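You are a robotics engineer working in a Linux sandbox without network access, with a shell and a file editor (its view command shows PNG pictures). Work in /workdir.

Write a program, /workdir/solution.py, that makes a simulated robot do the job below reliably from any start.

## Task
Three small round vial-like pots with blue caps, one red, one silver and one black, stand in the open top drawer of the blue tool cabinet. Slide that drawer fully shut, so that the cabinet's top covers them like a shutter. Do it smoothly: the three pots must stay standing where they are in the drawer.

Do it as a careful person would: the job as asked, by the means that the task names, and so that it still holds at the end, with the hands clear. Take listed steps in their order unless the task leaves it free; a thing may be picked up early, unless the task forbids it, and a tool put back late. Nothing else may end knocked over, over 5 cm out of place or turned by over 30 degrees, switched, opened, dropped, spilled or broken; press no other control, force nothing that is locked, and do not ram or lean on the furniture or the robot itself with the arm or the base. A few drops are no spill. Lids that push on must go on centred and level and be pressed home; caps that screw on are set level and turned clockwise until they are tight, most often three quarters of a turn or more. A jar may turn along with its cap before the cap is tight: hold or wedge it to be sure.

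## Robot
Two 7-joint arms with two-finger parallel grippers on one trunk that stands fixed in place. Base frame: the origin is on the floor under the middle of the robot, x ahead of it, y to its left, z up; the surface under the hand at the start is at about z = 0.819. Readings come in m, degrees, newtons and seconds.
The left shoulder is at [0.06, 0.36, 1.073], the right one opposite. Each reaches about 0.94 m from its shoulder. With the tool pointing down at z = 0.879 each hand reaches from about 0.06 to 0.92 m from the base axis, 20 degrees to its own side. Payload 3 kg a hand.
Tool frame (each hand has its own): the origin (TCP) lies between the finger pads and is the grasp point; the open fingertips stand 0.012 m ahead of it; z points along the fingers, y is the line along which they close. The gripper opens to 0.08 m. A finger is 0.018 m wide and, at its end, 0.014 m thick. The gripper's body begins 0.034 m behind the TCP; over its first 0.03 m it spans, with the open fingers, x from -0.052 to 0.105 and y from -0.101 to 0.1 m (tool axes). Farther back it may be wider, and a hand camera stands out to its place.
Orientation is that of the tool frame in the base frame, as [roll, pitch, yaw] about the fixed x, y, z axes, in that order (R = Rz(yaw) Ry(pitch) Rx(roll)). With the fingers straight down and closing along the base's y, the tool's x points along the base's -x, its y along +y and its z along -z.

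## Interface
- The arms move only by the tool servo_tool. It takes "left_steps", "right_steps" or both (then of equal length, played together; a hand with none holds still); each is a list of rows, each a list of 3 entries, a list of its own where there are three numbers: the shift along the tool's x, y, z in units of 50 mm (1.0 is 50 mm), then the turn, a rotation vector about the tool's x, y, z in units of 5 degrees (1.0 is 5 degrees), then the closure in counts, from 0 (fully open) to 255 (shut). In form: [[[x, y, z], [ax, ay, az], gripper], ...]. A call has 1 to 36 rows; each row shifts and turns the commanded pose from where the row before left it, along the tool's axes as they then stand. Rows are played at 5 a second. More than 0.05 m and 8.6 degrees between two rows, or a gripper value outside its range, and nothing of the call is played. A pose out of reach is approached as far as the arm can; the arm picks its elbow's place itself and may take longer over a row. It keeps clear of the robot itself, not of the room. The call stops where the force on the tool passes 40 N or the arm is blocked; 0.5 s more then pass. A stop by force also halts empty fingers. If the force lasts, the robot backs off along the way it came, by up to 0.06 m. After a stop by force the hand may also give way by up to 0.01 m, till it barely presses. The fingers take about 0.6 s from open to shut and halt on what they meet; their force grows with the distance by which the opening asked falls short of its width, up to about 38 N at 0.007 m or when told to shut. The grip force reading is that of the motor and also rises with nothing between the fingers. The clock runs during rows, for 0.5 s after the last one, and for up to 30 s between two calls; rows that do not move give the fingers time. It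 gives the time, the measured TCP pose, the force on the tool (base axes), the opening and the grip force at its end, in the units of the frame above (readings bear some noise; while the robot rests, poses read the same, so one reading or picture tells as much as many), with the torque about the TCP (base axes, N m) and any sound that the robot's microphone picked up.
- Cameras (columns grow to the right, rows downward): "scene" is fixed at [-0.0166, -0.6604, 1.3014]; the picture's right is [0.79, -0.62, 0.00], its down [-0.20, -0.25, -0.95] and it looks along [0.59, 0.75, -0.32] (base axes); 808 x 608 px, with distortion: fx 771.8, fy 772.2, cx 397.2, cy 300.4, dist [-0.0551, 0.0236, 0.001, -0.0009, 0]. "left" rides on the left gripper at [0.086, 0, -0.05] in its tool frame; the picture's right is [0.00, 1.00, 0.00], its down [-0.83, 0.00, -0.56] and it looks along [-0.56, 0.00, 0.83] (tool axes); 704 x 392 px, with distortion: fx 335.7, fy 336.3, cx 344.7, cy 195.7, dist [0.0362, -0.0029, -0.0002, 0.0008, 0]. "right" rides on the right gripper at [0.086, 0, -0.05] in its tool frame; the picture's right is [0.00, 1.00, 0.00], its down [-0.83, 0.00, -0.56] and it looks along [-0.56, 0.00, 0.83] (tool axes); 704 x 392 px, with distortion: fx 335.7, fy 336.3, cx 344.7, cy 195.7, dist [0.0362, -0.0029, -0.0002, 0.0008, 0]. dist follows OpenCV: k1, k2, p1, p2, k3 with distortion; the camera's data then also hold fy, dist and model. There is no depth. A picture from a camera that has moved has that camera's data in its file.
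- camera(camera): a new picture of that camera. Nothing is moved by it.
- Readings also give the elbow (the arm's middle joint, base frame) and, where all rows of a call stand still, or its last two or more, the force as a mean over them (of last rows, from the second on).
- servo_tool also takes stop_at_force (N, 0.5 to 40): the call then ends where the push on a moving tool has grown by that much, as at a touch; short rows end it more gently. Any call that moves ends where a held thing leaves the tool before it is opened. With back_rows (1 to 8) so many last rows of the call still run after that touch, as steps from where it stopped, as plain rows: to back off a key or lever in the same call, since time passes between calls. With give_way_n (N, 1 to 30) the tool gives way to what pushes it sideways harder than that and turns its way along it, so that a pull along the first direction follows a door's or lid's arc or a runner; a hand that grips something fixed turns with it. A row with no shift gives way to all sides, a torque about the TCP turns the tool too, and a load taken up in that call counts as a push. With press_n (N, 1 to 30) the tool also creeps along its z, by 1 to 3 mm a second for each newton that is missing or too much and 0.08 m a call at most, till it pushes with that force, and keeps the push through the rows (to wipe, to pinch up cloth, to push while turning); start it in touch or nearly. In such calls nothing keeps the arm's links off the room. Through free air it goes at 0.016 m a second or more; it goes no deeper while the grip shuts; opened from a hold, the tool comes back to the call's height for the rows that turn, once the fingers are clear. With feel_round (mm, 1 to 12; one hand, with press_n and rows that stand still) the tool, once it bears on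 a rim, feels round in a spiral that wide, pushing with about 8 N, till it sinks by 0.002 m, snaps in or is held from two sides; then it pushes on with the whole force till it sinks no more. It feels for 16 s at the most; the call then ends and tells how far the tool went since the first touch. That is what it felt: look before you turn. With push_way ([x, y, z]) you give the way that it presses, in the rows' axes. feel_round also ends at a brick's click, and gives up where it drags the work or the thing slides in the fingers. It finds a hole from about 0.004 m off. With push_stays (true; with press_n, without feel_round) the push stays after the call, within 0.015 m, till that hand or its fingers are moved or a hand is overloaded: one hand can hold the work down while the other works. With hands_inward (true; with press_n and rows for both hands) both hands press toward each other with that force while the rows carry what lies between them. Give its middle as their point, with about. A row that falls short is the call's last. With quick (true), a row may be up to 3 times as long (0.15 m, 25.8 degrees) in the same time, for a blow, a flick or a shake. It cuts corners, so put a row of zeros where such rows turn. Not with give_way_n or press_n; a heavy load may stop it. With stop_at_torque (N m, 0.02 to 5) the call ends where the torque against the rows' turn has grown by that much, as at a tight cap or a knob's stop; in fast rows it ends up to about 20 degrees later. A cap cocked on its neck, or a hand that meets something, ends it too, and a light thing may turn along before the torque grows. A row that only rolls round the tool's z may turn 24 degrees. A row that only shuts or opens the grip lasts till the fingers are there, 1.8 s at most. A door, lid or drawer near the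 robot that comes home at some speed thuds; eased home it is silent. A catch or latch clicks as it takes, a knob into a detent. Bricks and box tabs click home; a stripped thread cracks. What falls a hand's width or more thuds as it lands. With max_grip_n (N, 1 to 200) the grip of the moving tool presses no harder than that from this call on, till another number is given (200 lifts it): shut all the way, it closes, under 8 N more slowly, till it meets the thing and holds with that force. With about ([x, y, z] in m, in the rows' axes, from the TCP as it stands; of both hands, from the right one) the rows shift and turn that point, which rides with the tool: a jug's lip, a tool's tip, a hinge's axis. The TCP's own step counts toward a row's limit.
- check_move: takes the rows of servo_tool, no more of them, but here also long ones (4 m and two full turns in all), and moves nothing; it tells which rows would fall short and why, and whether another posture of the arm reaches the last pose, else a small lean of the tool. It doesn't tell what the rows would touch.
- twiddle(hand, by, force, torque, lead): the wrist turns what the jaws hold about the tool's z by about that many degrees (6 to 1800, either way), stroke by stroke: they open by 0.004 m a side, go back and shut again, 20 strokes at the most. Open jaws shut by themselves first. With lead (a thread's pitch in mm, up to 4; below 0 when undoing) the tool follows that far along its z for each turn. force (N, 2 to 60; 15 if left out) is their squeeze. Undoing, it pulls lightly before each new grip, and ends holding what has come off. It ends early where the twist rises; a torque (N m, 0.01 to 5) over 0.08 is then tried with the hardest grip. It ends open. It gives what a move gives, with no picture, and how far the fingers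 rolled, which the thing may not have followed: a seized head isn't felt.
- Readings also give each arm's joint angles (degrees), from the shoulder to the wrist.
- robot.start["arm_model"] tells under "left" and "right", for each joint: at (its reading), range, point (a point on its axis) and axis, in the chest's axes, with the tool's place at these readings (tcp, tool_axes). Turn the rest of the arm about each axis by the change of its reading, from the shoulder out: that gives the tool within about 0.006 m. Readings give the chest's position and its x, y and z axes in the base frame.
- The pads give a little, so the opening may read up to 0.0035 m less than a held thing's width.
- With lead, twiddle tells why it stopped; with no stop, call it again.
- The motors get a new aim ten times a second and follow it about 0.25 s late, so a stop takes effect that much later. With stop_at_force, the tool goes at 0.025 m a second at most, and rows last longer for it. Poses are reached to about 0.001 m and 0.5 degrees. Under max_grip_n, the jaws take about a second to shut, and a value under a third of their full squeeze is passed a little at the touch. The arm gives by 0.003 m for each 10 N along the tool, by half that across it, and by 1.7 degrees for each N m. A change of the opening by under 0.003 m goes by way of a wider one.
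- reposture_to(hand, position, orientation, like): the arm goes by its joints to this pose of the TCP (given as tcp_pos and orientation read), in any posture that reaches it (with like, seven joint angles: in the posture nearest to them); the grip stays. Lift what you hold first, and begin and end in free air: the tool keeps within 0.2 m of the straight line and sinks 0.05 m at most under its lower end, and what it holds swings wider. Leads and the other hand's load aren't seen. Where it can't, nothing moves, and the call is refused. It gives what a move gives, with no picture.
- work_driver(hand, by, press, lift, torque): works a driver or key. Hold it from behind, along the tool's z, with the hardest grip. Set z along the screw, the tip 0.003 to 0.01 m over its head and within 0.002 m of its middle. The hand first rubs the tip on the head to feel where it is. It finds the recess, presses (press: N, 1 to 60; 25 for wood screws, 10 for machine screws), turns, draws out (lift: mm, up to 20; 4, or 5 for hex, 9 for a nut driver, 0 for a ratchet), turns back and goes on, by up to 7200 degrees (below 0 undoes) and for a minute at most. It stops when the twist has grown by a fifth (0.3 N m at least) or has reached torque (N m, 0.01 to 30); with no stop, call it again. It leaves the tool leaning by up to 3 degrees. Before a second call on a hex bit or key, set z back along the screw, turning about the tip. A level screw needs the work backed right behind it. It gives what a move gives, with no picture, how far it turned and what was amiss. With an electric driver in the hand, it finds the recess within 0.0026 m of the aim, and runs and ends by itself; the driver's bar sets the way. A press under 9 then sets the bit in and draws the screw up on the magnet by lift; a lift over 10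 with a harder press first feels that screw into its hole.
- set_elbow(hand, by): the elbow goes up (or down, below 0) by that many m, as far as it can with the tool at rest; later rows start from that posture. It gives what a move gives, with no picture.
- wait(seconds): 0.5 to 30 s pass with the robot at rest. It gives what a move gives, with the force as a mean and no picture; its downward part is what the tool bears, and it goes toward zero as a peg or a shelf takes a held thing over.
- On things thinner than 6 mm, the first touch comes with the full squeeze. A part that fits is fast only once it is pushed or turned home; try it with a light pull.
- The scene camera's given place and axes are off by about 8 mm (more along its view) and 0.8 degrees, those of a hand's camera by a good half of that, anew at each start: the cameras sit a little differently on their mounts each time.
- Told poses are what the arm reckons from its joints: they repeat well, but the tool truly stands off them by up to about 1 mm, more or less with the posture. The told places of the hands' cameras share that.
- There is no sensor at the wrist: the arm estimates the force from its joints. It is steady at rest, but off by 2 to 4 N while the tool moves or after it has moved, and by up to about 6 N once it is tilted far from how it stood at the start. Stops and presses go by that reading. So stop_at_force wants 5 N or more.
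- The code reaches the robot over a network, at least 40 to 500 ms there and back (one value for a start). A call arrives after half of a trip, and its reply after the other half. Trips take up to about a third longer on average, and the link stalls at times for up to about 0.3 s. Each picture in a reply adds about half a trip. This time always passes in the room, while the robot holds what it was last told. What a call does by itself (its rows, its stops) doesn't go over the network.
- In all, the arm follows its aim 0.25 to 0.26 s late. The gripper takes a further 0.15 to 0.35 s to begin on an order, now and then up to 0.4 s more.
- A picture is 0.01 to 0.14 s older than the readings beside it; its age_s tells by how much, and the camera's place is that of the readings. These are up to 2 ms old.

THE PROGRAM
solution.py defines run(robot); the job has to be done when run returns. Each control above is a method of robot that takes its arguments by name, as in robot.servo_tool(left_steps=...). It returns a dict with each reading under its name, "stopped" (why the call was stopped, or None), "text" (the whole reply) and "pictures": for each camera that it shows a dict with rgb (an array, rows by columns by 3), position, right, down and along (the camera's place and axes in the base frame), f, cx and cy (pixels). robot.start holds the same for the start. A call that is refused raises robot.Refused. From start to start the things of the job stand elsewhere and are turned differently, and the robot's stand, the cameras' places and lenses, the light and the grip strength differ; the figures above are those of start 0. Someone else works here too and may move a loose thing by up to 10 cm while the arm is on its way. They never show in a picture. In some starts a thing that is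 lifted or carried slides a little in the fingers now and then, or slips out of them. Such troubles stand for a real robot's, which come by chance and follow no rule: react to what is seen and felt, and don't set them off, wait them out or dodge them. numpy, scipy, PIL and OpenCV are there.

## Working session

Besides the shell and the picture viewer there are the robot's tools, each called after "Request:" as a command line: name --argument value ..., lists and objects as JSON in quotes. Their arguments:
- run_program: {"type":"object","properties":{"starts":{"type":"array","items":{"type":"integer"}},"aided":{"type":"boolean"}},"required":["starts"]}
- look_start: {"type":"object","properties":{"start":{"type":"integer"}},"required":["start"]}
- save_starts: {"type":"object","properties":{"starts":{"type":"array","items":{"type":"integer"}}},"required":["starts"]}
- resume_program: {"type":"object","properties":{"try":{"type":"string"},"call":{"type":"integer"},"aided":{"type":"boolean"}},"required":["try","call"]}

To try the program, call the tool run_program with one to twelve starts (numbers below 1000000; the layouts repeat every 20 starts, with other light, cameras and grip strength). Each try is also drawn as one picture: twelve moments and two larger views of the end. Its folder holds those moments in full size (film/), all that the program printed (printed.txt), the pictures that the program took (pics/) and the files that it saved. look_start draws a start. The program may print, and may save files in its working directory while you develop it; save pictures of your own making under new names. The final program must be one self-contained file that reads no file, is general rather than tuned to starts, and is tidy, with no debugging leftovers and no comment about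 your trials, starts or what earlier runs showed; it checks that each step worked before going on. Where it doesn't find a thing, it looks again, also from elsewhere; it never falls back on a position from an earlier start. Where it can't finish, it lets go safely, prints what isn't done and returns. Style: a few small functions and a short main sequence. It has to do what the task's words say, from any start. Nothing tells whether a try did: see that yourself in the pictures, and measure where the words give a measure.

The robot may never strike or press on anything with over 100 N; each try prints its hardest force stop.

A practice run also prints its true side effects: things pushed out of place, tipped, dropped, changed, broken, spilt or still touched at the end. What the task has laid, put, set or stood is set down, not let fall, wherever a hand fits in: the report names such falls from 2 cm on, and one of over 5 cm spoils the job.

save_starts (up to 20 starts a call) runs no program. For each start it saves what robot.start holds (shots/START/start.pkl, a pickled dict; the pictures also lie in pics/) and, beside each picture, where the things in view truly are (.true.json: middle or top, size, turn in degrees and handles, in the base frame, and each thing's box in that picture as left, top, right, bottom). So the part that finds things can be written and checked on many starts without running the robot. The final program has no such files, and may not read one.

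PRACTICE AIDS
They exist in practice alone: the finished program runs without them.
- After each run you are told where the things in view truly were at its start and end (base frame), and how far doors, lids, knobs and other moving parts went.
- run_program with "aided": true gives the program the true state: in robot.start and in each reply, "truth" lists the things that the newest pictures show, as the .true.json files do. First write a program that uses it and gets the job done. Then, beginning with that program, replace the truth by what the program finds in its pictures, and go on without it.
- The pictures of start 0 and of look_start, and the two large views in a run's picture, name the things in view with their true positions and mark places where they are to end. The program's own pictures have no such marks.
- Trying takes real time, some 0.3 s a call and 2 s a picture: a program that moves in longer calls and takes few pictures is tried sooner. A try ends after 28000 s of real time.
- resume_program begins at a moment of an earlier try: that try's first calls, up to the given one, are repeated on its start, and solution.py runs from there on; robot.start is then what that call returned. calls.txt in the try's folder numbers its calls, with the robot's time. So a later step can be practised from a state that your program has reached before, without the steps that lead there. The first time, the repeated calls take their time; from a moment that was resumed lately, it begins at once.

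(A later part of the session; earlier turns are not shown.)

View /workdir/view/m_scene.png

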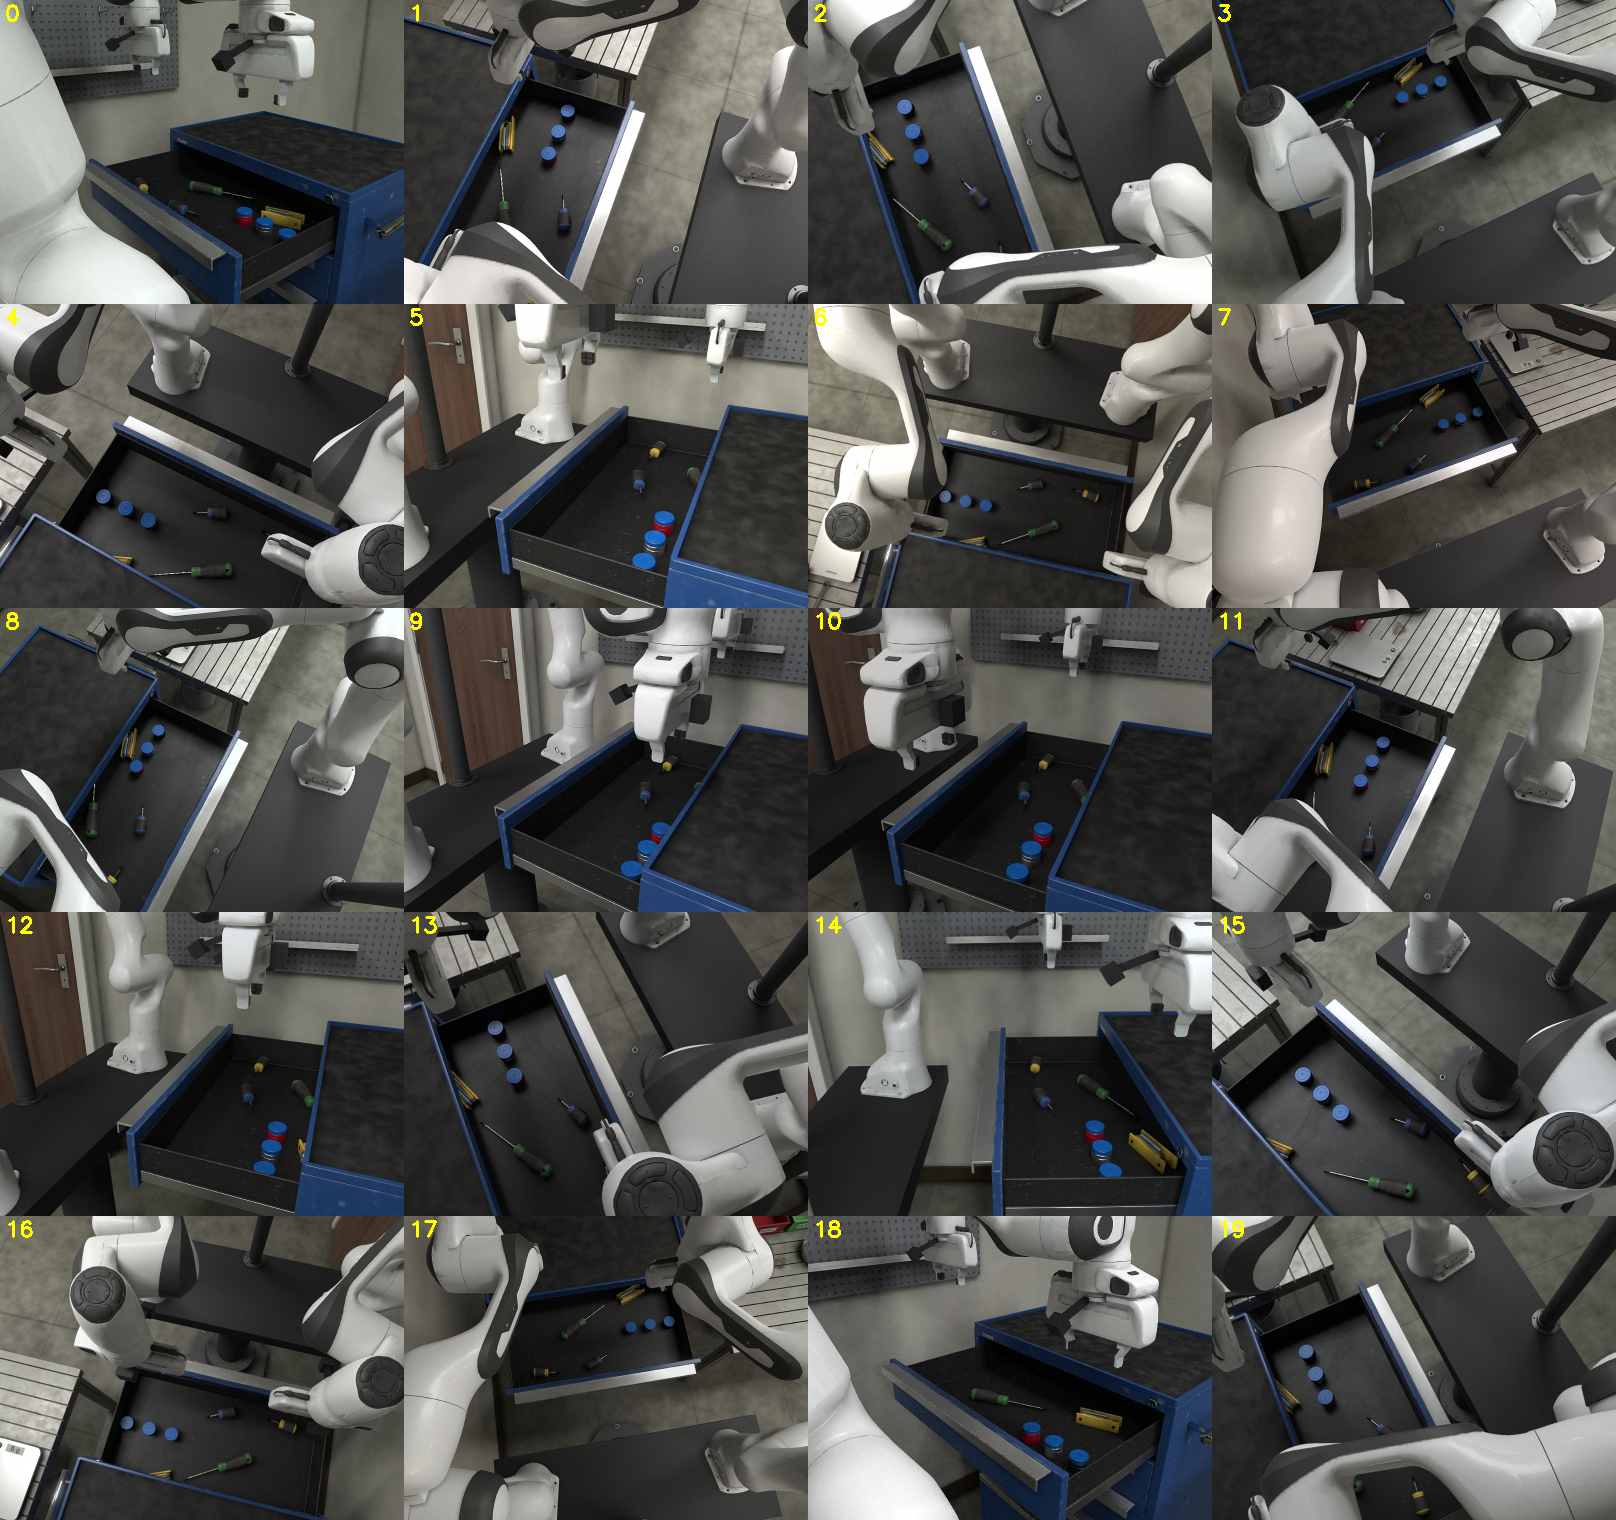

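View /workdir/view/m_left.png

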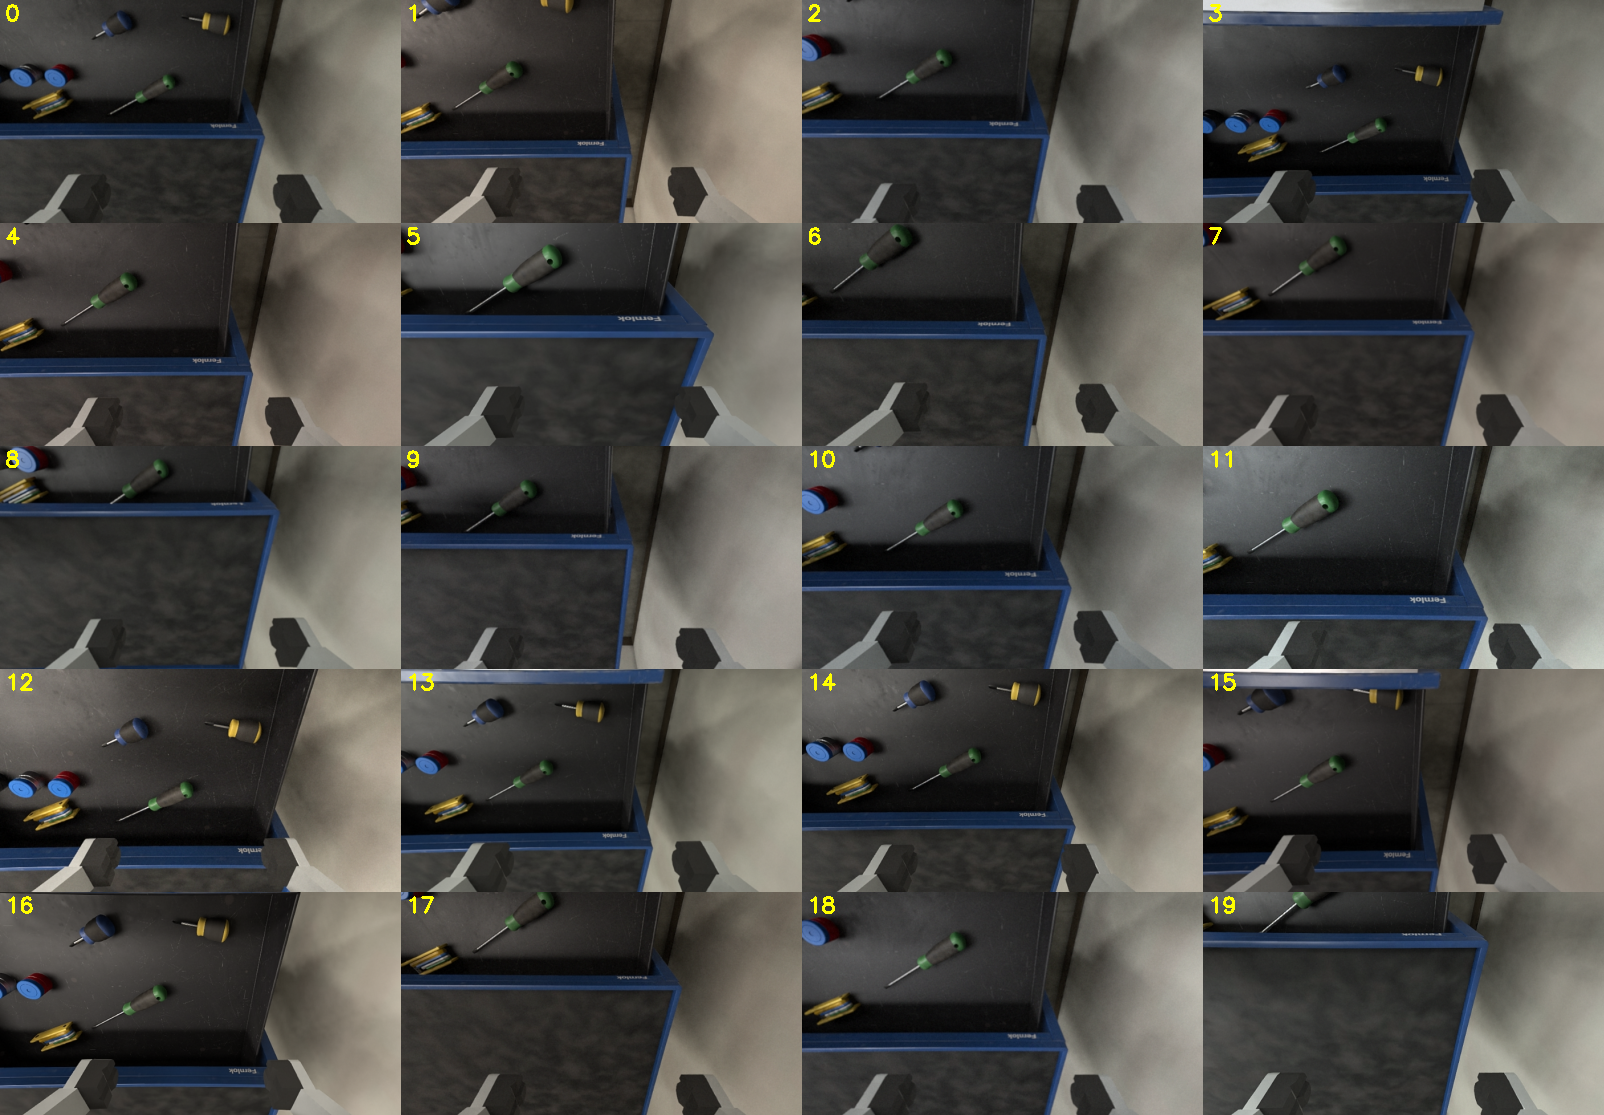

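View /workdir/view/m_right.png

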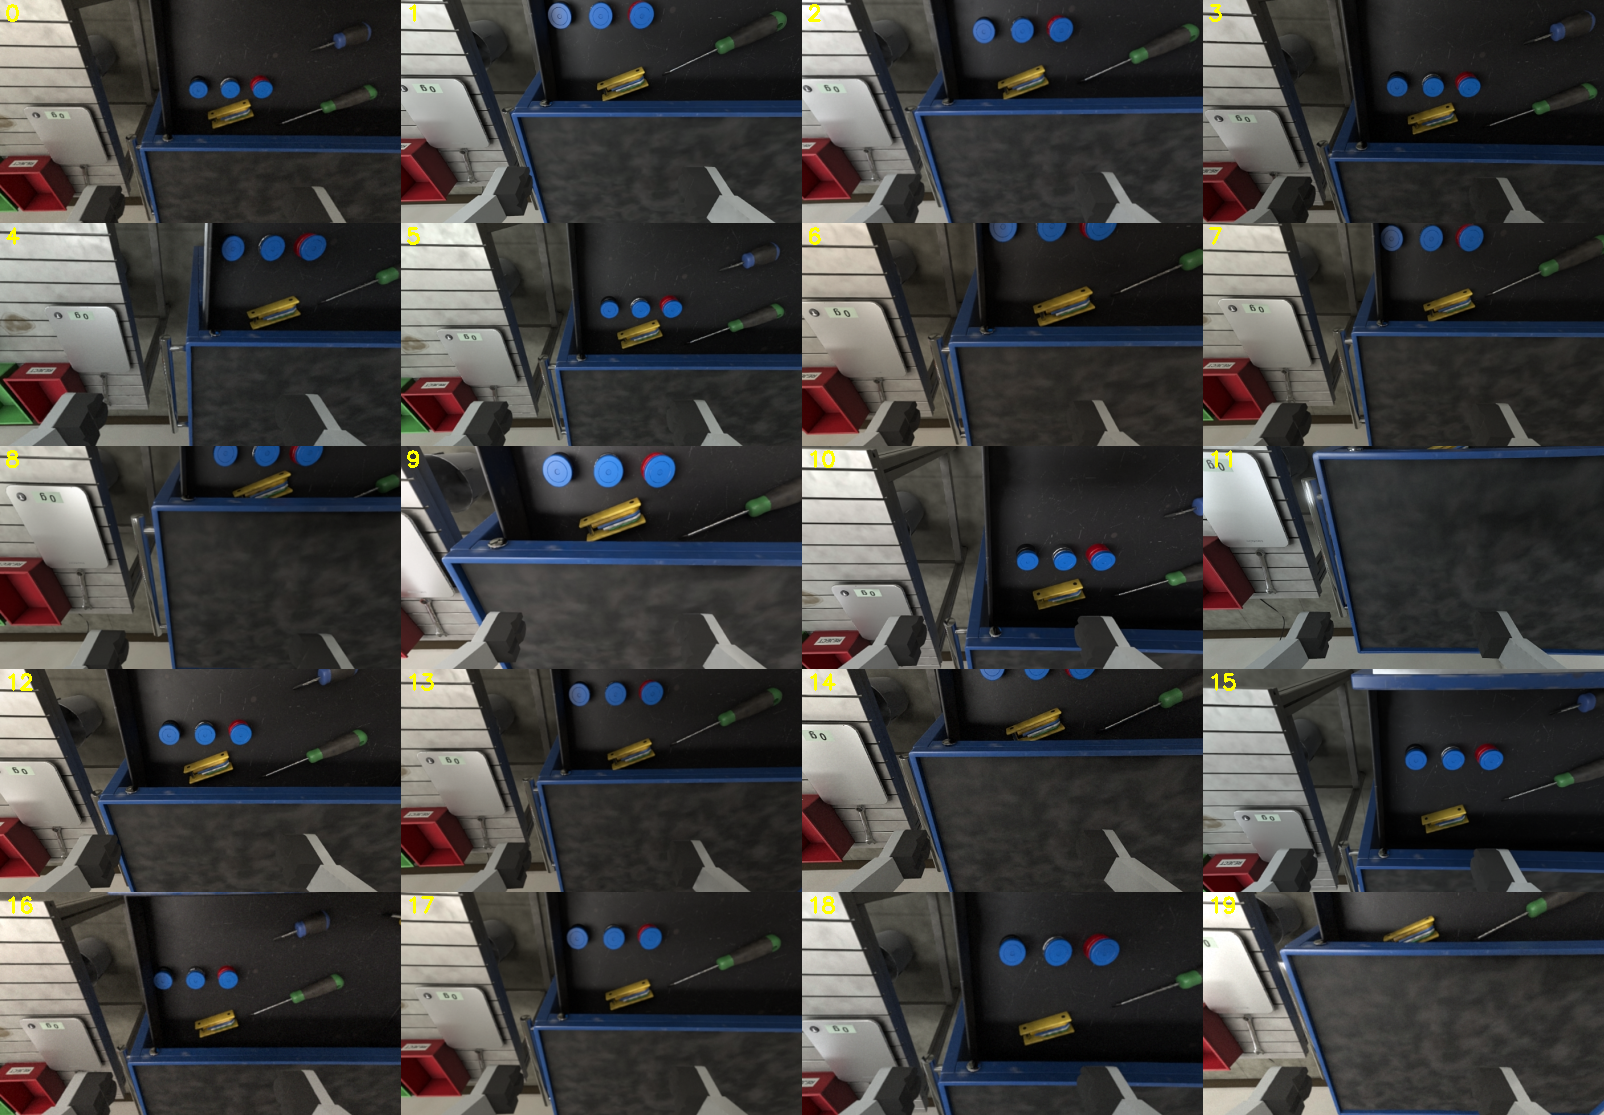

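```bash
cd /workdir; python3 -c "
import pickle,json,numpy as np
for i in range(20):
    s=pickle.load(open(f'shots/{i}/start.pkl','rb'))
    th={}
    for c in ('scene','left','right'):
        for t in json.load(open(f'shots/{i}/pics/000_{c}.true.json'))['things']:
            th[(t['name'],tuple(t['centre']))]=t
    print(i,s['left_tcp_pos'],s['left_orientation'],s['right_tcp_pos'],s['right_orientation'],s['chest position'],s['pictures']['scene']['position'])
    for t in th.values():
        if 'drawer' in t['name']: print('   ',{k:v for k,v in t.items() if k!='box'})
    print('    ',[t['centre'] for t in th.values() if t['name']=='cap'],[t['foot_top_z'] for t in th.values() if t['name']=='cap'][:1])
    print('    ',[(t['name'],t.get('foot_top_z')) for t in th.values() if t['name'] not in('cap','capped workpiece')])
"
```

```text
0 [0.5029, 0.2613, 1.191] [-180.0, 0.0, 180.0] [0.4915, -0.1796, 1.1804] [-180.0, 0.0, -180.0] [-0.0001, -0.0002, 1.0728] [-0.0166 -0.6604  1.3014]
    {'name': 'top tool cabinet drawer', 'centre': [0.484, 0.05, 0.852], 'handles': [[0.328, 0.05, 0.912]], 'moves': 'slides', 'axis': [-1.0, 0.0, 0.0], 'now': 0.3, 'shut_open': [0.0, 0.375]}
     [[0.601, -0.18, 0.847], [0.601, -0.11, 0.847], [0.601, -0.04, 0.847]] [[0.841, 0.854]]
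     [('top tool cabinet drawer', None), ('stubby screwdriver', [0.819, 0.852]), ('stubby screwdriver', [0.819, 0.852]), ('hex key set', [0.819, 0.847]), ('flat screwdriver', [0.819, 0.85])]
1 [0.5441, 0.2767, 1.1523] [-180.0, 0.0, 179.9] [0.6263, -0.2009, 1.1614] [180.0, 0.0, -180.0] [0.0, 0.0001, 1.0729] [0.3107 0.2355 1.8066]
    {'name': 'top tool cabinet drawer', 'centre': [0.534, 0.0, 0.852], 'handles': [[0.378, 0.0, 0.912]], 'moves': 'slides', 'axis': [-1.0, 0.0, 0.0], 'now': 0.3, 'shut_open': [0.0, 0.375]}
     [[0.591, -0.199, 0.847], [0.591, -0.269, 0.847], [0.591, -0.129, 0.847]] [[0.841, 0.854]]
     [('top tool cabinet drawer', None), ('stubby screwdriver', [0.819, 0.852]), ('hex key set', [0.819, 0.847]), ('flat screwdriver', [0.819, 0.85]), ('stubby screwdriver', [0.819, 0.852])]
2 [0.5421, 0.3559, 1.1584] [-180.0, 0.0, -179.9] [0.5732, -0.1037, 1.1713] [180.0, -0.1, 180.0] [0.0002, -0.0001, 1.073] [0.3819 0.1641 1.8397]
    {'name': 'top tool cabinet drawer', 'centre': [0.484, 0.1, 0.852], 'handles': [[0.328, 0.1, 0.912]], 'moves': 'slides', 'axis': [-1.0, 0.0, 0.0], 'now': 0.3, 'shut_open': [0.0, 0.375]}
     [[0.566, -0.13, 0.847], [0.566, -0.06, 0.847], [0.566, 0.01, 0.847]] [[0.841, 0.854]]
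     [('top tool cabinet drawer', None), ('stubby screwdriver', [0.819, 0.852]), ('hex key set', [0.819, 0.847]), ('flat screwdriver', [0.819, 0.85]), ('stubby screwdriver', [0.819, 0.852])]
3 [0.4585, 0.2882, 1.1351] [-180.0, 0.0, -180.0] [0.5576, -0.1294, 1.1384] [179.8, -0.1, 179.9] [-0.0002, 0.0, 1.073] [0.205  0.1713 1.8062]
    {'name': 'top tool cabinet drawer', 'centre': [0.534, 0.1, 0.852], 'handles': [[0.378, 0.1, 0.912]], 'moves': 'slides', 'axis': [-1.0, 0.0, 0.0], 'now': 0.3, 'shut_open': [0.0, 0.375]}
     [[0.64, -0.13, 0.847], [0.64, -0.06, 0.847], [0.64, 0.01, 0.847]] [[0.841, 0.854]]
     [('top tool cabinet drawer', None), ('stubby screwdriver', [0.819, 0.852]), ('stubby screwdriver', [0.819, 0.852]), ('hex key set', [0.819, 0.847]), ('flat screwdriver', [0.819, 0.85])]
4 [0.5244, 0.1962, 1.1383] [180.0, 0.0, -179.9] [0.5501, -0.375, 1.1757] [-180.0, 0.1, 179.9] [-0.0, -0.0001, 1.073] [0.637  0.0404 1.7754]
    {'name': 'top tool cabinet drawer', 'centre': [0.484, -0.05, 0.852], 'handles': [[0.328, -0.05, 0.912]], 'moves': 'slides', 'axis': [-1.0, 0.0, 0.0], 'now': 0.3, 'shut_open': [0.0, 0.375]}
     [[0.541, -0.309, 0.847], [0.541, -0.239, 0.847], [0.541, -0.169, 0.847]] [[0.841, 0.854]]
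     [('top tool cabinet drawer', None), ('stubby screwdriver', [0.819, 0.852]), ('flat screwdriver', [0.819, 0.85]), ('stubby screwdriver', [0.819, 0.852]), ('hex key set', [0.819, 0.847])]
5 [0.631, 0.1667, 1.0847] [180.0, 0.0, -180.0] [0.4872, -0.3112, 1.189] [-180.0, 0.0, -179.9] [0.0, -0.0, 1.073] [ 0.7192 -0.7617  1.2978]
    {'name': 'top tool cabinet drawer', 'centre': [0.484, -0.05, 0.852], 'handles': [[0.328, -0.05, 0.912]], 'moves': 'slides', 'axis': [-1.0, 0.0, 0.0], 'now': 0.3, 'shut_open': [0.0, 0.375]}
     [[0.599, -0.28, 0.847], [0.599, -0.21, 0.847], [0.599, -0.14, 0.847]] [[0.841, 0.854]]
     [('top tool cabinet drawer', None), ('stubby screwdriver', [0.819, 0.852]), ('flat screwdriver', [0.819, 0.85]), ('stubby screwdriver', [0.819, 0.852]), ('hex key set', [0.819, 0.847])]
6 [0.5921, 0.3246, 1.1337] [180.0, 0.0, -180.0] [0.6021, -0.2264, 1.1177] [-180.0, 0.0, 180.0] [0.0001, -0.0001, 1.0728] [0.5225 0.0061 1.829 ]
    {'name': 'top tool cabinet drawer', 'centre': [0.484, 0.05, 0.852], 'handles': [[0.328, 0.05, 0.912]], 'moves': 'slides', 'axis': [-1.0, 0.0, 0.0], 'now': 0.3, 'shut_open': [0.0, 0.375]}
     [[0.541, -0.217, 0.847], [0.541, -0.147, 0.847], [0.541, -0.077, 0.847]] [[0.841, 0.854]]
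     [('top tool cabinet drawer', None), ('hex key set', [0.819, 0.847]), ('stubby screwdriver', [0.819, 0.852]), ('flat screwdriver', [0.819, 0.85]), ('stubby screwdriver', [0.819, 0.852])]
7 [0.5713, 0.2649, 1.1817] [180.0, 0.0, 180.0] [0.5739, -0.2171, 1.1815] [-180.0, 0.0, 180.0] [-0.0001, -0.0002, 1.073] [0.1019 0.2129 1.7633]
    {'name': 'top tool cabinet drawer', 'centre': [0.484, 0.05, 0.852], 'handles': [[0.328, 0.05, 0.912]], 'moves': 'slides', 'axis': [-1.0, 0.0, 0.0], 'now': 0.3, 'shut_open': [0.0, 0.375]}
     [[0.541, -0.226, 0.847], [0.541, -0.156, 0.847], [0.541, -0.086, 0.847]] [[0.841, 0.854]]
     [('top tool cabinet drawer', None), ('stubby screwdriver', [0.819, 0.852]), ('hex key set', [0.819, 0.847]), ('flat screwdriver', [0.819, 0.85]), ('stubby screwdriver', [0.819, 0.852])]
8 [0.599, 0.2675, 1.1866] [-180.0, 0.0, 180.0] [0.6078, -0.2191, 1.1815] [180.0, 0.0, -180.0] [-0.0002, -0.0001, 1.073] [0.2304 0.1695 1.8523]
    {'name': 'top tool cabinet drawer', 'centre': [0.434, 0.05, 0.852], 'handles': [[0.278, 0.05, 0.912]], 'moves': 'slides', 'axis': [-1.0, 0.0, 0.0], 'now': 0.3, 'shut_open': [0.0, 0.375]}
     [[0.56, -0.18, 0.847], [0.56, -0.11, 0.847], [0.56, -0.04, 0.847]] [[0.841, 0.854]]
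     [('top tool cabinet drawer', None), ('hex key set', [0.819, 0.847]), ('flat screwdriver', [0.819, 0.85]), ('stubby screwdriver', [0.819, 0.852]), ('stubby screwdriver', [0.819, 0.852])]
9 [0.5491, 0.3351, 1.174] [-179.9, -0.1, 180.0] [0.5768, -0.1222, 1.0838] [-180.0, 0.0, 180.0] [0.0001, 0.0001, 1.073] [ 0.7448 -0.6092  1.2947]
    {'name': 'top tool cabinet drawer', 'centre': [0.434, 0.05, 0.852], 'handles': [[0.278, 0.05, 0.912]], 'moves': 'slides', 'axis': [-1.0, 0.0, 0.0], 'now': 0.3, 'shut_open': [0.0, 0.375]}
    {'name': 'second tool cabinet drawer', 'centre': [0.734, 0.05, 0.726], 'handles': [[0.578, 0.05, 0.785]], 'moves': 'slides', 'axis': [-1.0, 0.0, 0.0], 'now': 0.0, 'shut_open': [0.0, 0.375]}
     [[0.548, -0.11, 0.847], [0.548, -0.18, 0.847], [0.548, -0.04, 0.847]] [[0.841, 0.854]]
     [('top tool cabinet drawer', None), ('hex key set', [0.819, 0.847]), ('flat screwdriver', [0.819, 0.85]), ('stubby screwdriver', [0.819, 0.852]), ('stubby screwdriver', [0.819, 0.852]), ('second tool cabinet drawer', None)]
10 [0.6446, 0.1801, 1.1305] [180.0, 0.0, 180.0] [0.5511, -0.3325, 1.0925] [180.0, 0.0, 180.0] [0.0, 0.0003, 1.0727] [ 0.8522 -0.7229  1.3015]
    {'name': 'top tool cabinet drawer', 'centre': [0.584, -0.05, 0.852], 'handles': [[0.428, -0.05, 0.912]], 'moves': 'slides', 'axis': [-1.0, 0.0, 0.0], 'now': 0.3, 'shut_open': [0.0, 0.375]}
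     [[0.674, -0.28, 0.847], [0.674, -0.21, 0.847], [0.674, -0.14, 0.847]] [[0.841, 0.854]]
     [('top tool cabinet drawer', None), ('stubby screwdriver', [0.819, 0.852]), ('flat screwdriver', [0.819, 0.85]), ('stubby screwdriver', [0.819, 0.852]), ('hex key set', [0.819, 0.847])]
11 [0.4927, 0.2798, 1.0866] [180.0, 0.0, -180.0] [0.671, -0.1792, 1.1846] [-180.0, 0.0, -180.0] [-0.0, -0.0, 1.0729] [0.1731 0.297  1.8061]
    {'name': 'top tool cabinet drawer', 'centre': [0.434, 0.05, 0.852], 'handles': [[0.278, 0.05, 0.912]], 'moves': 'slides', 'axis': [-1.0, 0.0, 0.0], 'now': 0.3, 'shut_open': [0.0, 0.375]}
     [[0.491, -0.145, 0.847], [0.491, -0.215, 0.847], [0.491, -0.075, 0.847]] [[0.841, 0.854]]
     [('top tool cabinet drawer', None), ('flat screwdriver', [0.819, 0.85]), ('stubby screwdriver', [0.819, 0.852]), ('hex key set', [0.819, 0.847])]
12 [0.4657, 0.2164, 1.0931] [-180.0, 0.0, 179.9] [0.5366, -0.1274, 1.1602] [-180.0, 0.0, -180.0] [0.0001, -0.0, 1.0728] [ 0.6665 -0.6869  1.2991]
    {'name': 'top tool cabinet drawer', 'centre': [0.484, 0.05, 0.852], 'handles': [[0.328, 0.05, 0.912]], 'moves': 'slides', 'axis': [-1.0, 0.0, 0.0], 'now': 0.3, 'shut_open': [0.0, 0.375]}
     [[0.594, -0.11, 0.847], [0.594, -0.18, 0.847], [0.594, -0.04, 0.847]] [[0.841, 0.854]]
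     [('top tool cabinet drawer', None), ('stubby screwdriver', [0.819, 0.852]), ('stubby screwdriver', [0.819, 0.852]), ('flat screwdriver', [0.819, 0.85]), ('hex key set', [0.819, 0.847])]
13 [0.4679, 0.3272, 1.1614] [180.0, 0.0, -180.0] [0.6156, -0.13, 1.1934] [-180.0, 0.0, 180.0] [-0.0, 0.0, 1.0729] [0.5097 0.2959 1.7909]
    {'name': 'top tool cabinet drawer', 'centre': [0.534, 0.1, 0.852], 'handles': [[0.378, 0.1, 0.912]], 'moves': 'slides', 'axis': [-1.0, 0.0, 0.0], 'now': 0.3, 'shut_open': [0.0, 0.375]}
     [[0.591, -0.164, 0.847], [0.591, -0.094, 0.847], [0.591, -0.024, 0.847]] [[0.841, 0.854]]
     [('top tool cabinet drawer', None), ('stubby screwdriver', [0.819, 0.852]), ('hex key set', [0.819, 0.847]), ('stubby screwdriver', [0.819, 0.852]), ('flat screwdriver', [0.819, 0.85])]
14 [0.4897, 0.2462, 1.155] [-179.9, 0.0, -179.9] [0.6321, -0.1673, 1.1436] [-180.0, 0.0, -180.0] [0.0, -0.0002, 1.073] [ 0.3968 -0.7206  1.3321]
    {'name': 'top tool cabinet drawer', 'centre': [0.484, 0.05, 0.852], 'handles': [[0.328, 0.05, 0.912]], 'moves': 'slides', 'axis': [-1.0, 0.0, 0.0], 'now': 0.3, 'shut_open': [0.0, 0.375]}
     [[0.572, -0.18, 0.847], [0.572, -0.11, 0.847], [0.572, -0.04, 0.847]] [[0.841, 0.854]]
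     [('top tool cabinet drawer', None), ('hex key set', [0.819, 0.847]), ('stubby screwdriver', [0.819, 0.852]), ('stubby screwdriver', [0.819, 0.852]), ('flat screwdriver', [0.819, 0.85])]
15 [0.5236, 0.2175, 1.1106] [-179.9, 0.1, -180.0] [0.525, -0.3138, 1.1225] [180.0, 0.0, -180.0] [-0.0, -0.0001, 1.073] [0.6786 0.1605 1.7465]
    {'name': 'top tool cabinet drawer', 'centre': [0.584, -0.05, 0.852], 'handles': [[0.428, -0.05, 0.912]], 'moves': 'slides', 'axis': [-1.0, 0.0, 0.0], 'now': 0.3, 'shut_open': [0.0, 0.375]}
     [[0.607, -0.28, 0.847], [0.607, -0.21, 0.847], [0.607, -0.14, 0.847]] [[0.841, 0.854]]
     [('top tool cabinet drawer', None), ('stubby screwdriver', [0.819, 0.852]), ('stubby screwdriver', [0.819, 0.852]), ('flat screwdriver', [0.819, 0.85]), ('hex key set', [0.819, 0.847])]
16 [0.4931, 0.1787, 1.1138] [180.0, 0.0, 180.0] [0.4853, -0.2024, 1.1727] [180.0, 0.1, 179.9] [-0.0, -0.0001, 1.0731] [ 0.643  -0.0321  1.7787]
    {'name': 'top tool cabinet drawer', 'centre': [0.534, 0.0, 0.852], 'handles': [[0.378, 0.0, 0.912]], 'moves': 'slides', 'axis': [-1.0, 0.0, 0.0], 'now': 0.3, 'shut_open': [0.0, 0.375]}
     [[0.591, -0.203, 0.847], [0.591, -0.133, 0.847], [0.591, -0.273, 0.847]] [[0.841, 0.854]]
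     [('top tool cabinet drawer', None), ('stubby screwdriver', [0.819, 0.852]), ('stubby screwdriver', [0.819, 0.852]), ('flat screwdriver', [0.819, 0.85]), ('hex key set', [0.819, 0.847])]
17 [0.6049, 0.2596, 1.183] [180.0, 0.0, 180.0] [0.5238, -0.1755, 1.1716] [180.0, -0.1, 180.0] [0.0, 0.0001, 1.0731] [0.1973 0.0852 1.8284]
    {'name': 'top tool cabinet drawer', 'centre': [0.484, 0.05, 0.852], 'handles': [[0.328, 0.05, 0.912]], 'moves': 'slides', 'axis': [-1.0, 0.0, 0.0], 'now': 0.3, 'shut_open': [0.0, 0.375]}
     [[0.541, -0.145, 0.847], [0.541, -0.215, 0.847], [0.541, -0.075, 0.847]] [[0.841, 0.854]]
     [('top tool cabinet drawer', None), ('hex key set', [0.819, 0.847]), ('flat screwdriver', [0.819, 0.85]), ('stubby screwdriver', [0.819, 0.852]), ('stubby screwdriver', [0.819, 0.852])]
18 [0.5084, 0.1718, 1.1461] [180.0, 0.0, 180.0] [0.4919, -0.3022, 1.0904] [180.0, 0.1, -179.9] [0.0, 0.0001, 1.0732] [-0.009  -0.6772  1.3301]
    {'name': 'top tool cabinet drawer', 'centre': [0.484, -0.05, 0.852], 'handles': [[0.328, -0.05, 0.912]], 'moves': 'slides', 'axis': [-1.0, 0.0, 0.0], 'now': 0.3, 'shut_open': [0.0, 0.375]}
     [[0.509, -0.28, 0.847], [0.509, -0.21, 0.847], [0.509, -0.14, 0.847]] [[0.841, 0.854]]
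     [('top tool cabinet drawer', None), ('hex key set', [0.819, 0.847]), ('flat screwdriver', [0.819, 0.85]), ('stubby screwdriver', [0.819, 0.852])]
19 [0.6282, 0.2844, 1.1468] [-180.0, 0.0, -180.0] [0.6021, -0.1263, 1.1865] [179.9, -0.1, 179.8] [-0.0, -0.0, 1.073] [0.4346 0.2815 1.8225]
    {'name': 'top tool cabinet drawer', 'centre': [0.434, 0.05, 0.852], 'handles': [[0.278, 0.05, 0.912]], 'moves': 'slides', 'axis': [-1.0, 0.0, 0.0], 'now': 0.3, 'shut_open': [0.0, 0.375]}
     [[0.524, -0.11, 0.847], [0.524, -0.18, 0.847], [0.524, -0.04, 0.847]] [[0.841, 0.854]]
     [('top tool cabinet drawer', None), ('hex key set', [0.819, 0.847]), ('flat screwdriver', [0.819, 0.85]), ('stubby screwdriver', [0.819, 0.852]), ('stubby screwdriver', [0.819, 0.852])]
```

```bash
cd /workdir; python3 -c "
import pickle,cv2,numpy as np
ims=[]
for i in (14,12,18,2):
    s=pickle.load(open(f'shots/{i}/start.pkl','rb'))
    im=s['pictures']['scene']['rgb'][:,:,::-1]
    im=(255*(im/255.)**0.7).astype(np.uint8)
    ims.append(im)
cv2.imwrite('view/a.png',np.vstack([np.hstack(ims[:2]),np.hstack(ims[2:])]))
"
```

```text
(no output)
```

View /workdir/view/a.png

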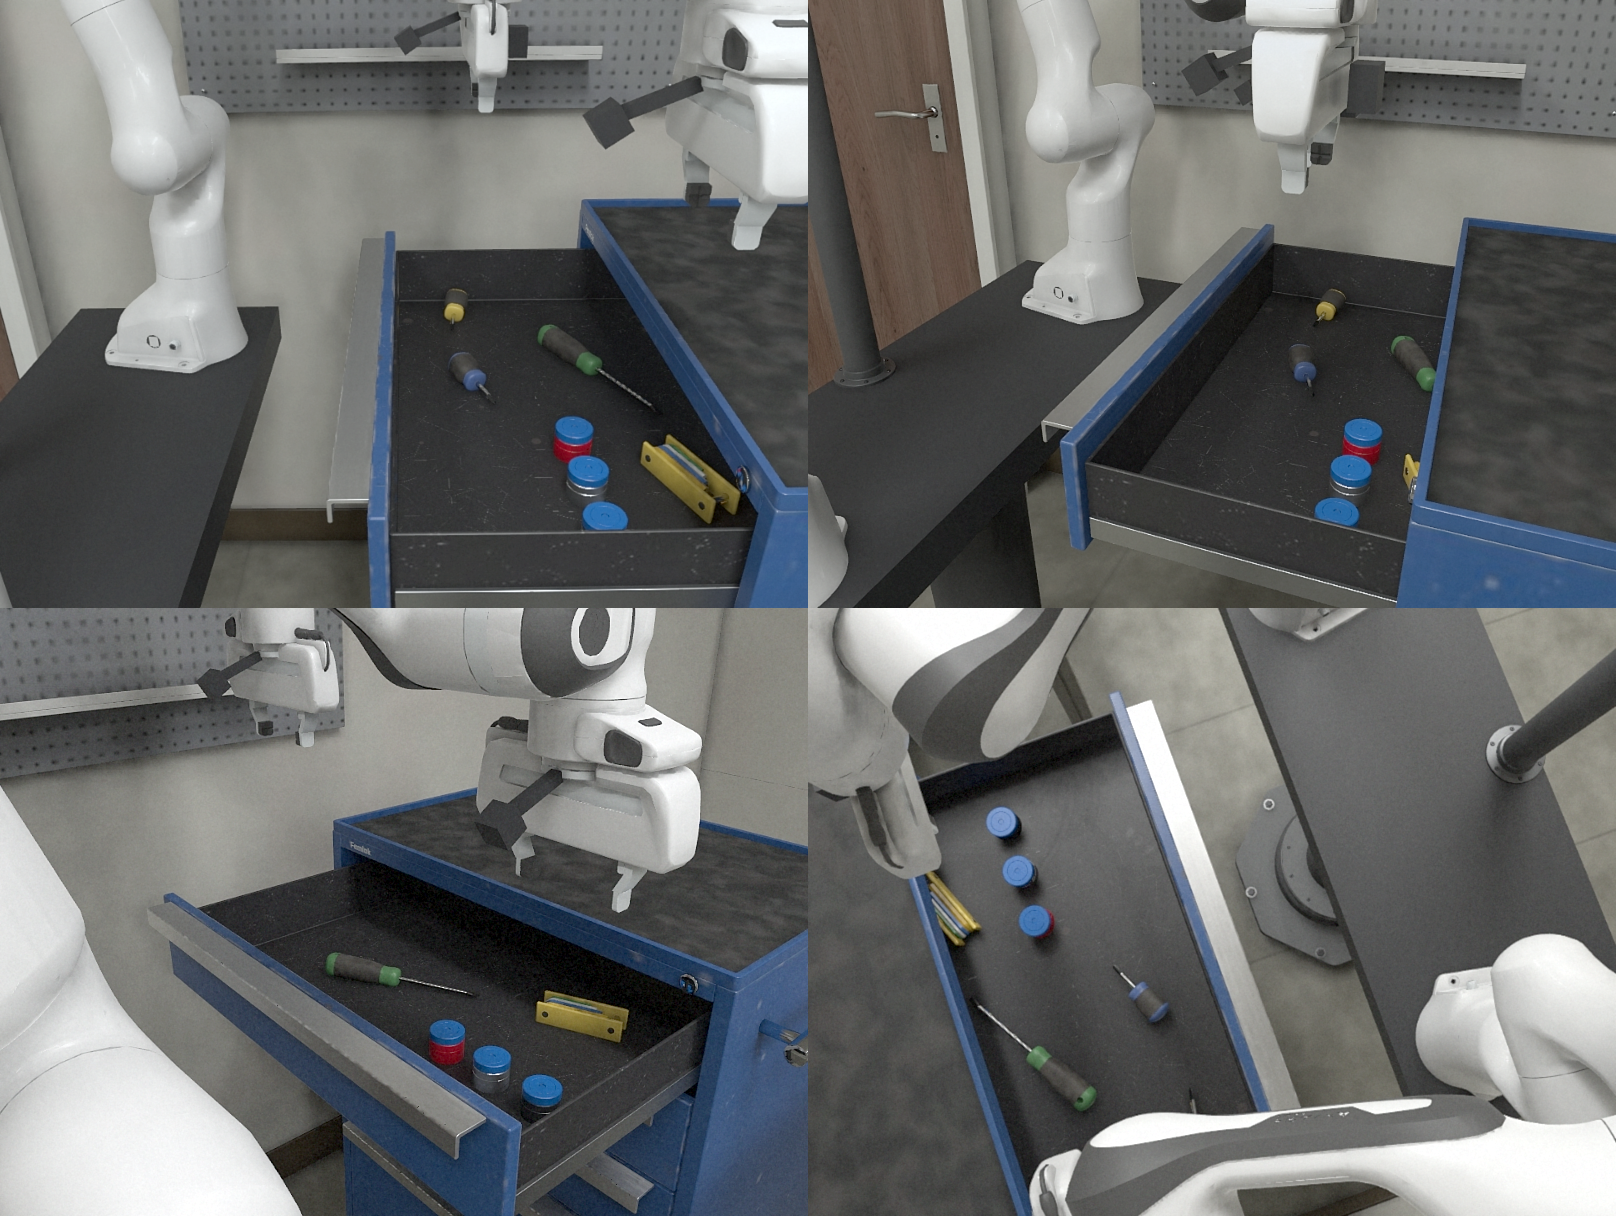

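```bash
cd /workdir; cat > solution.py <<'E'
import numpy as np, pickle
from scipy.spatial.transform import Rotation as Rot

def pose(s,h):
    return np.array(s[h+'_tcp_pos']), Rot.from_euler('xyz',s[h+'_orientation'],degrees=True)
def tilted(t):
    return Rot.from_euler('y',-t,degrees=True)*Rot.from_euler('y',180,degrees=True)
def rows(p0,R0,p1,R1,n,g):
    out=[];rv=(R0.inv()*R1).as_rotvec()/n;R=R0
    for i in range(n):
        out.append([(R.inv().apply((p1-p0)/n)/0.05).tolist(),(np.degrees(rv)/5).tolist(),g])
        R=R*Rot.from_rotvec(rv)
    return out
class A:
    def __init__(s,r): s.r=r;s.s=r.start;s.log=[]
    def go(s,goals,g=0,step=0.03,**k):
        n=1
        for h,(p,R) in goals.items():
            p0,R0=pose(s.s,h)
            n=max(n,int(np.ceil(np.linalg.norm(p-p0)/step)),int(np.ceil(np.degrees((R0.inv()*R).magnitude())/6)))
        a={h+'_steps':rows(*pose(s.s,h),np.array(p),R,n,g) for h,(p,R) in goals.items()}
        s.s=s.r.servo_tool(**a,**k)
        print('GO',{h:np.round(p,3) for h,(p,R) in goals.items()},list(s.s['pictures']));print(s.s['text'])
    def shot(s,c):
        r=s.r.camera(camera=c); s.log.append((c,r['pictures'][c])); return r
def run(robot):
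    a=A(robot)
    d=[t for t in robot.start['truth'] if 'top tool' in t['name']][0] if isinstance(robot.start['truth'],list) else None
    if d is None: print(robot.start['truth']); 
    hx,hy,hz=d['handles'][0]
    V=np.array
    a.go({'left':(V([0.30,0.25,1.22]),tilted(0)),'right':(V([0.30,-0.25,1.22]),tilted(0))})
    a.shot('left');a.shot('right')
    h='left' if hy>=0 else 'right'; o='right' if h=='left' else 'left'; sg=1 if h=='left' else -1
    a.go({h:(V([0.28,hy,1.25]),tilted(0)),o:(V([0.30,-sg*0.36,1.22]),tilted(0))})
    a.shot(h)
    a.go({h:(V([hx-0.06,hy,1.06]),tilted(15))},g=255)
    a.shot(h)
    a.go({h:(V([hx-0.05,hy,1.0]),tilted(30))},g=255)
    a.shot(h)
    a.go({h:(V([hx-0.045,hy,hz+0.003]),tilted(30))},g=255,step=0.02,stop_at_force=10)
    a.shot(h);a.shot('scene')
    for k in range(6):
        p,R=pose(a.s,h)
        a.go({h:(V([p[0]+0.05,hy,hz+0.003]),tilted(30))},g=255,step=0.005,stop_at_force=20)
        print([ (t['now']) for t in a.shot(h)['truth'] if 'top tool' in t['name']])
    for k in range(8):
        p,R=pose(a.s,h)
        a.go({h:(V([p[0]+0.008,hy,hz+0.003]),tilted(30))},g=255,step=0.002,stop_at_force=20)
        print([ (t['now']) for t in a.shot(h)['truth'] if 'top tool' in t['name']])
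        if a.s['stopped']: break
    a.shot('scene')
    p,R=pose(a.s,h)
    a.go({h:(p+[-0.08,0,0],R)},g=255)
    a.shot(h)
    a.go({h:(p+[-0.12,0,0.1],R)},g=0)
    a.shot(h)
    a.go({h:(p+[-0.08,0,0.3],tilted(0))},g=0)
    a.shot(h)
    pickle.dump(a.log,open('log.pkl','wb'))
E
```

```text
(no output)
```

Request:
run_program --starts '[0]' --aided true

```text
start 0: the program ran to its end; ended at 49 s after 41 calls; force stops 0; side effects: none; picture: runs/002_start0/film.png
truly, at the start (base frame, m): top tool cabinet drawer middle [0.484, 0.05, 0.852], slid to 0.3 (shut 0.0, open 0.375); capped workpiece middle [0.601, -0.04, 0.831], turned -90.0 degrees; capped workpiece middle [0.601, -0.11, 0.831], turned -90.0 degrees; capped workpiece middle [0.601, -0.18, 0.831], turned -90.0 degrees; cap middle [0.601, -0.18, 0.847], turned -90.0 degrees; cap middle [0.601, -0.11, 0.847], turned -90.0 degrees; stubby screwdriver middle [0.491, 0.28, 0.835], turned -98.0 degrees; cap middle [0.601, -0.04, 0.847], turned -90.0 degrees; stubby screwdriver middle [0.506, 0.091, 0.835], turned -64.0 degrees; hex key set middle [0.678, -0.101, 0.833], turned -68.0 degrees; flat screwdriver middle [0.666, 0.117, 0.834], turned -59.0 degrees
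truly, at the end (base frame, m): top tool cabinet drawer middle [0.784, 0.05, 0.852], slid to -0.0 (shut 0.0, open 0.375)
truly, parts that move: top tool cabinet drawer slides from 0 (shut) to 375 (open) mm: 300 at the start, -0 to 300 on the way, -0 at the end; second tool cabinet drawer slides from 0 (shut) to 375 (open) mm: 0 at the start, 0 to 0 on the way, 0 at the end; third tool cabinet drawer slides from 0 (shut) to 375 (open) mm: 0 at the start, 0 to 0 on the way, 0 at the end
O {'left': array([0.532, 0.05 , 0.916])} []
time_s: 44.7
left_tcp_pos: [0.5333, 0.05, 0.915]
left_orientation: [-179.6, 30.2, -179.8]
left_ft_force: [1.7, 1.7, -1.2]
left_wrist_torque: [-0.08, 0.09, -0.09]
left_finger_gap: 0.0
left_grip_force: 30.1
left_joint angles: [-82.5, -24.9, 120.6, 139.7, 8.3, 4.5, 36.9]
left_elbow: [0.108, 0.1812, 1.342]
right_tcp_pos: [0.2996, -0.3596, 1.2195]
right_orientation: [-180.0, 0.0, -179.9]
right_ft_force: [0.6, 0.2, 1.6]
right_wrist_torque: [-0.11, -0.06, 0.03]
right_finger_gap: 0.08
right_grip_force: 0.0
right_joint angles: [9.3, -58.2, -5.1, 142.8, -4.4, 95.3, 6.2]
right_elbow: [-0.161, -0.4039, 1.309]
left joints allow a turn about the tool's z of: [290.0, -130.0]
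chest position: [-0.0002, -0.0001, 1.0728]
chest axes: [[1.0, 0.0, 0.0001], [0.0, 1.0, 0.0], [-0.0001, 0.0, 1.0]]
GO {'left': array([0.492, 0.05 , 1.016])} []
time_s: 46.4
left_tcp_pos: [0.4924, 0.0488, 1.0154]
left_orientation: [179.8, 30.0, 180.0]
left_ft_force: [1.7, 1.3, -0.2]
left_wrist_torque: [-0.14, 0.06, -0.12]
left_finger_gap: 0.08
left_grip_force: 0.0
left_joint angles: [-37.0, -22.9, 76.5, 143.3, 6.4, 19.5, 37.4]
left_elbow: [0.024, 0.2331, 1.3719]
right_tcp_pos: [0.3, -0.3597, 1.2193]
right_orientation: [-180.0, 0.0, -179.9]
right_ft_force: [0.4, 1.5, 0.8]
right_wrist_torque: [-0.26, -0.13, -0.08]
right_finger_gap: 0.08
right_grip_force: 0.0
right_joint angles: [9.3, -58.2, -5.1, 142.8, -4.3, 95.3, 6.2]
right_elbow: [-0.161, -0.4039, 1.309]
left joints allow a turn about the tool's z of: [270.0, -120.0]
chest position: [0.0001, -0.0003, 1.0728]
chest axes: [[1.0, 0.0, -0.0002], [0.0, 1.0, 0.0001], [0.0002, -0.0001, 1.0]]
GO {'left': array([0.532, 0.05 , 1.216])} []
time_s: 48.6
left_tcp_pos: [0.5324, 0.0493, 1.2164]
left_orientation: [179.9, -0.2, -179.7]
left_ft_force: [1.0, -0.3, -1.1]
left_wrist_torque: [0.07, 0.18, -0.12]
left_finger_gap: 0.08
left_grip_force: 0.0
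left_joint angles: [-31.3, 1.9, 65.6, 96.1, -1.7, 83.3, 34.9]
left_elbow: [0.137, 0.3191, 1.388]
right_tcp_pos: [0.2996, -0.3599, 1.2194]
right_orientation: [-180.0, 0.0, -179.9]
right_ft_force: [0.7, 1.5, 0.7]
right_wrist_torque: [-0.06, 0.0, 0.06]
right_finger_gap: 0.08
right_grip_force: 0.0
right_joint angles: [9.3, -58.2, -5.1, 142.9, -4.4, 95.2, 6.2]
right_elbow: [-0.161, -0.4039, 1.309]
left joints allow a turn about the tool's z of: [280.0, -80.0]
chest position: [-0.0003, -0.0004, 1.0728]
chest axes: [[1.0, 0.0001, 0.0001], [-0.0001, 1.0, 0.0002], [-0.0001, -0.0002, 1.0]]
```

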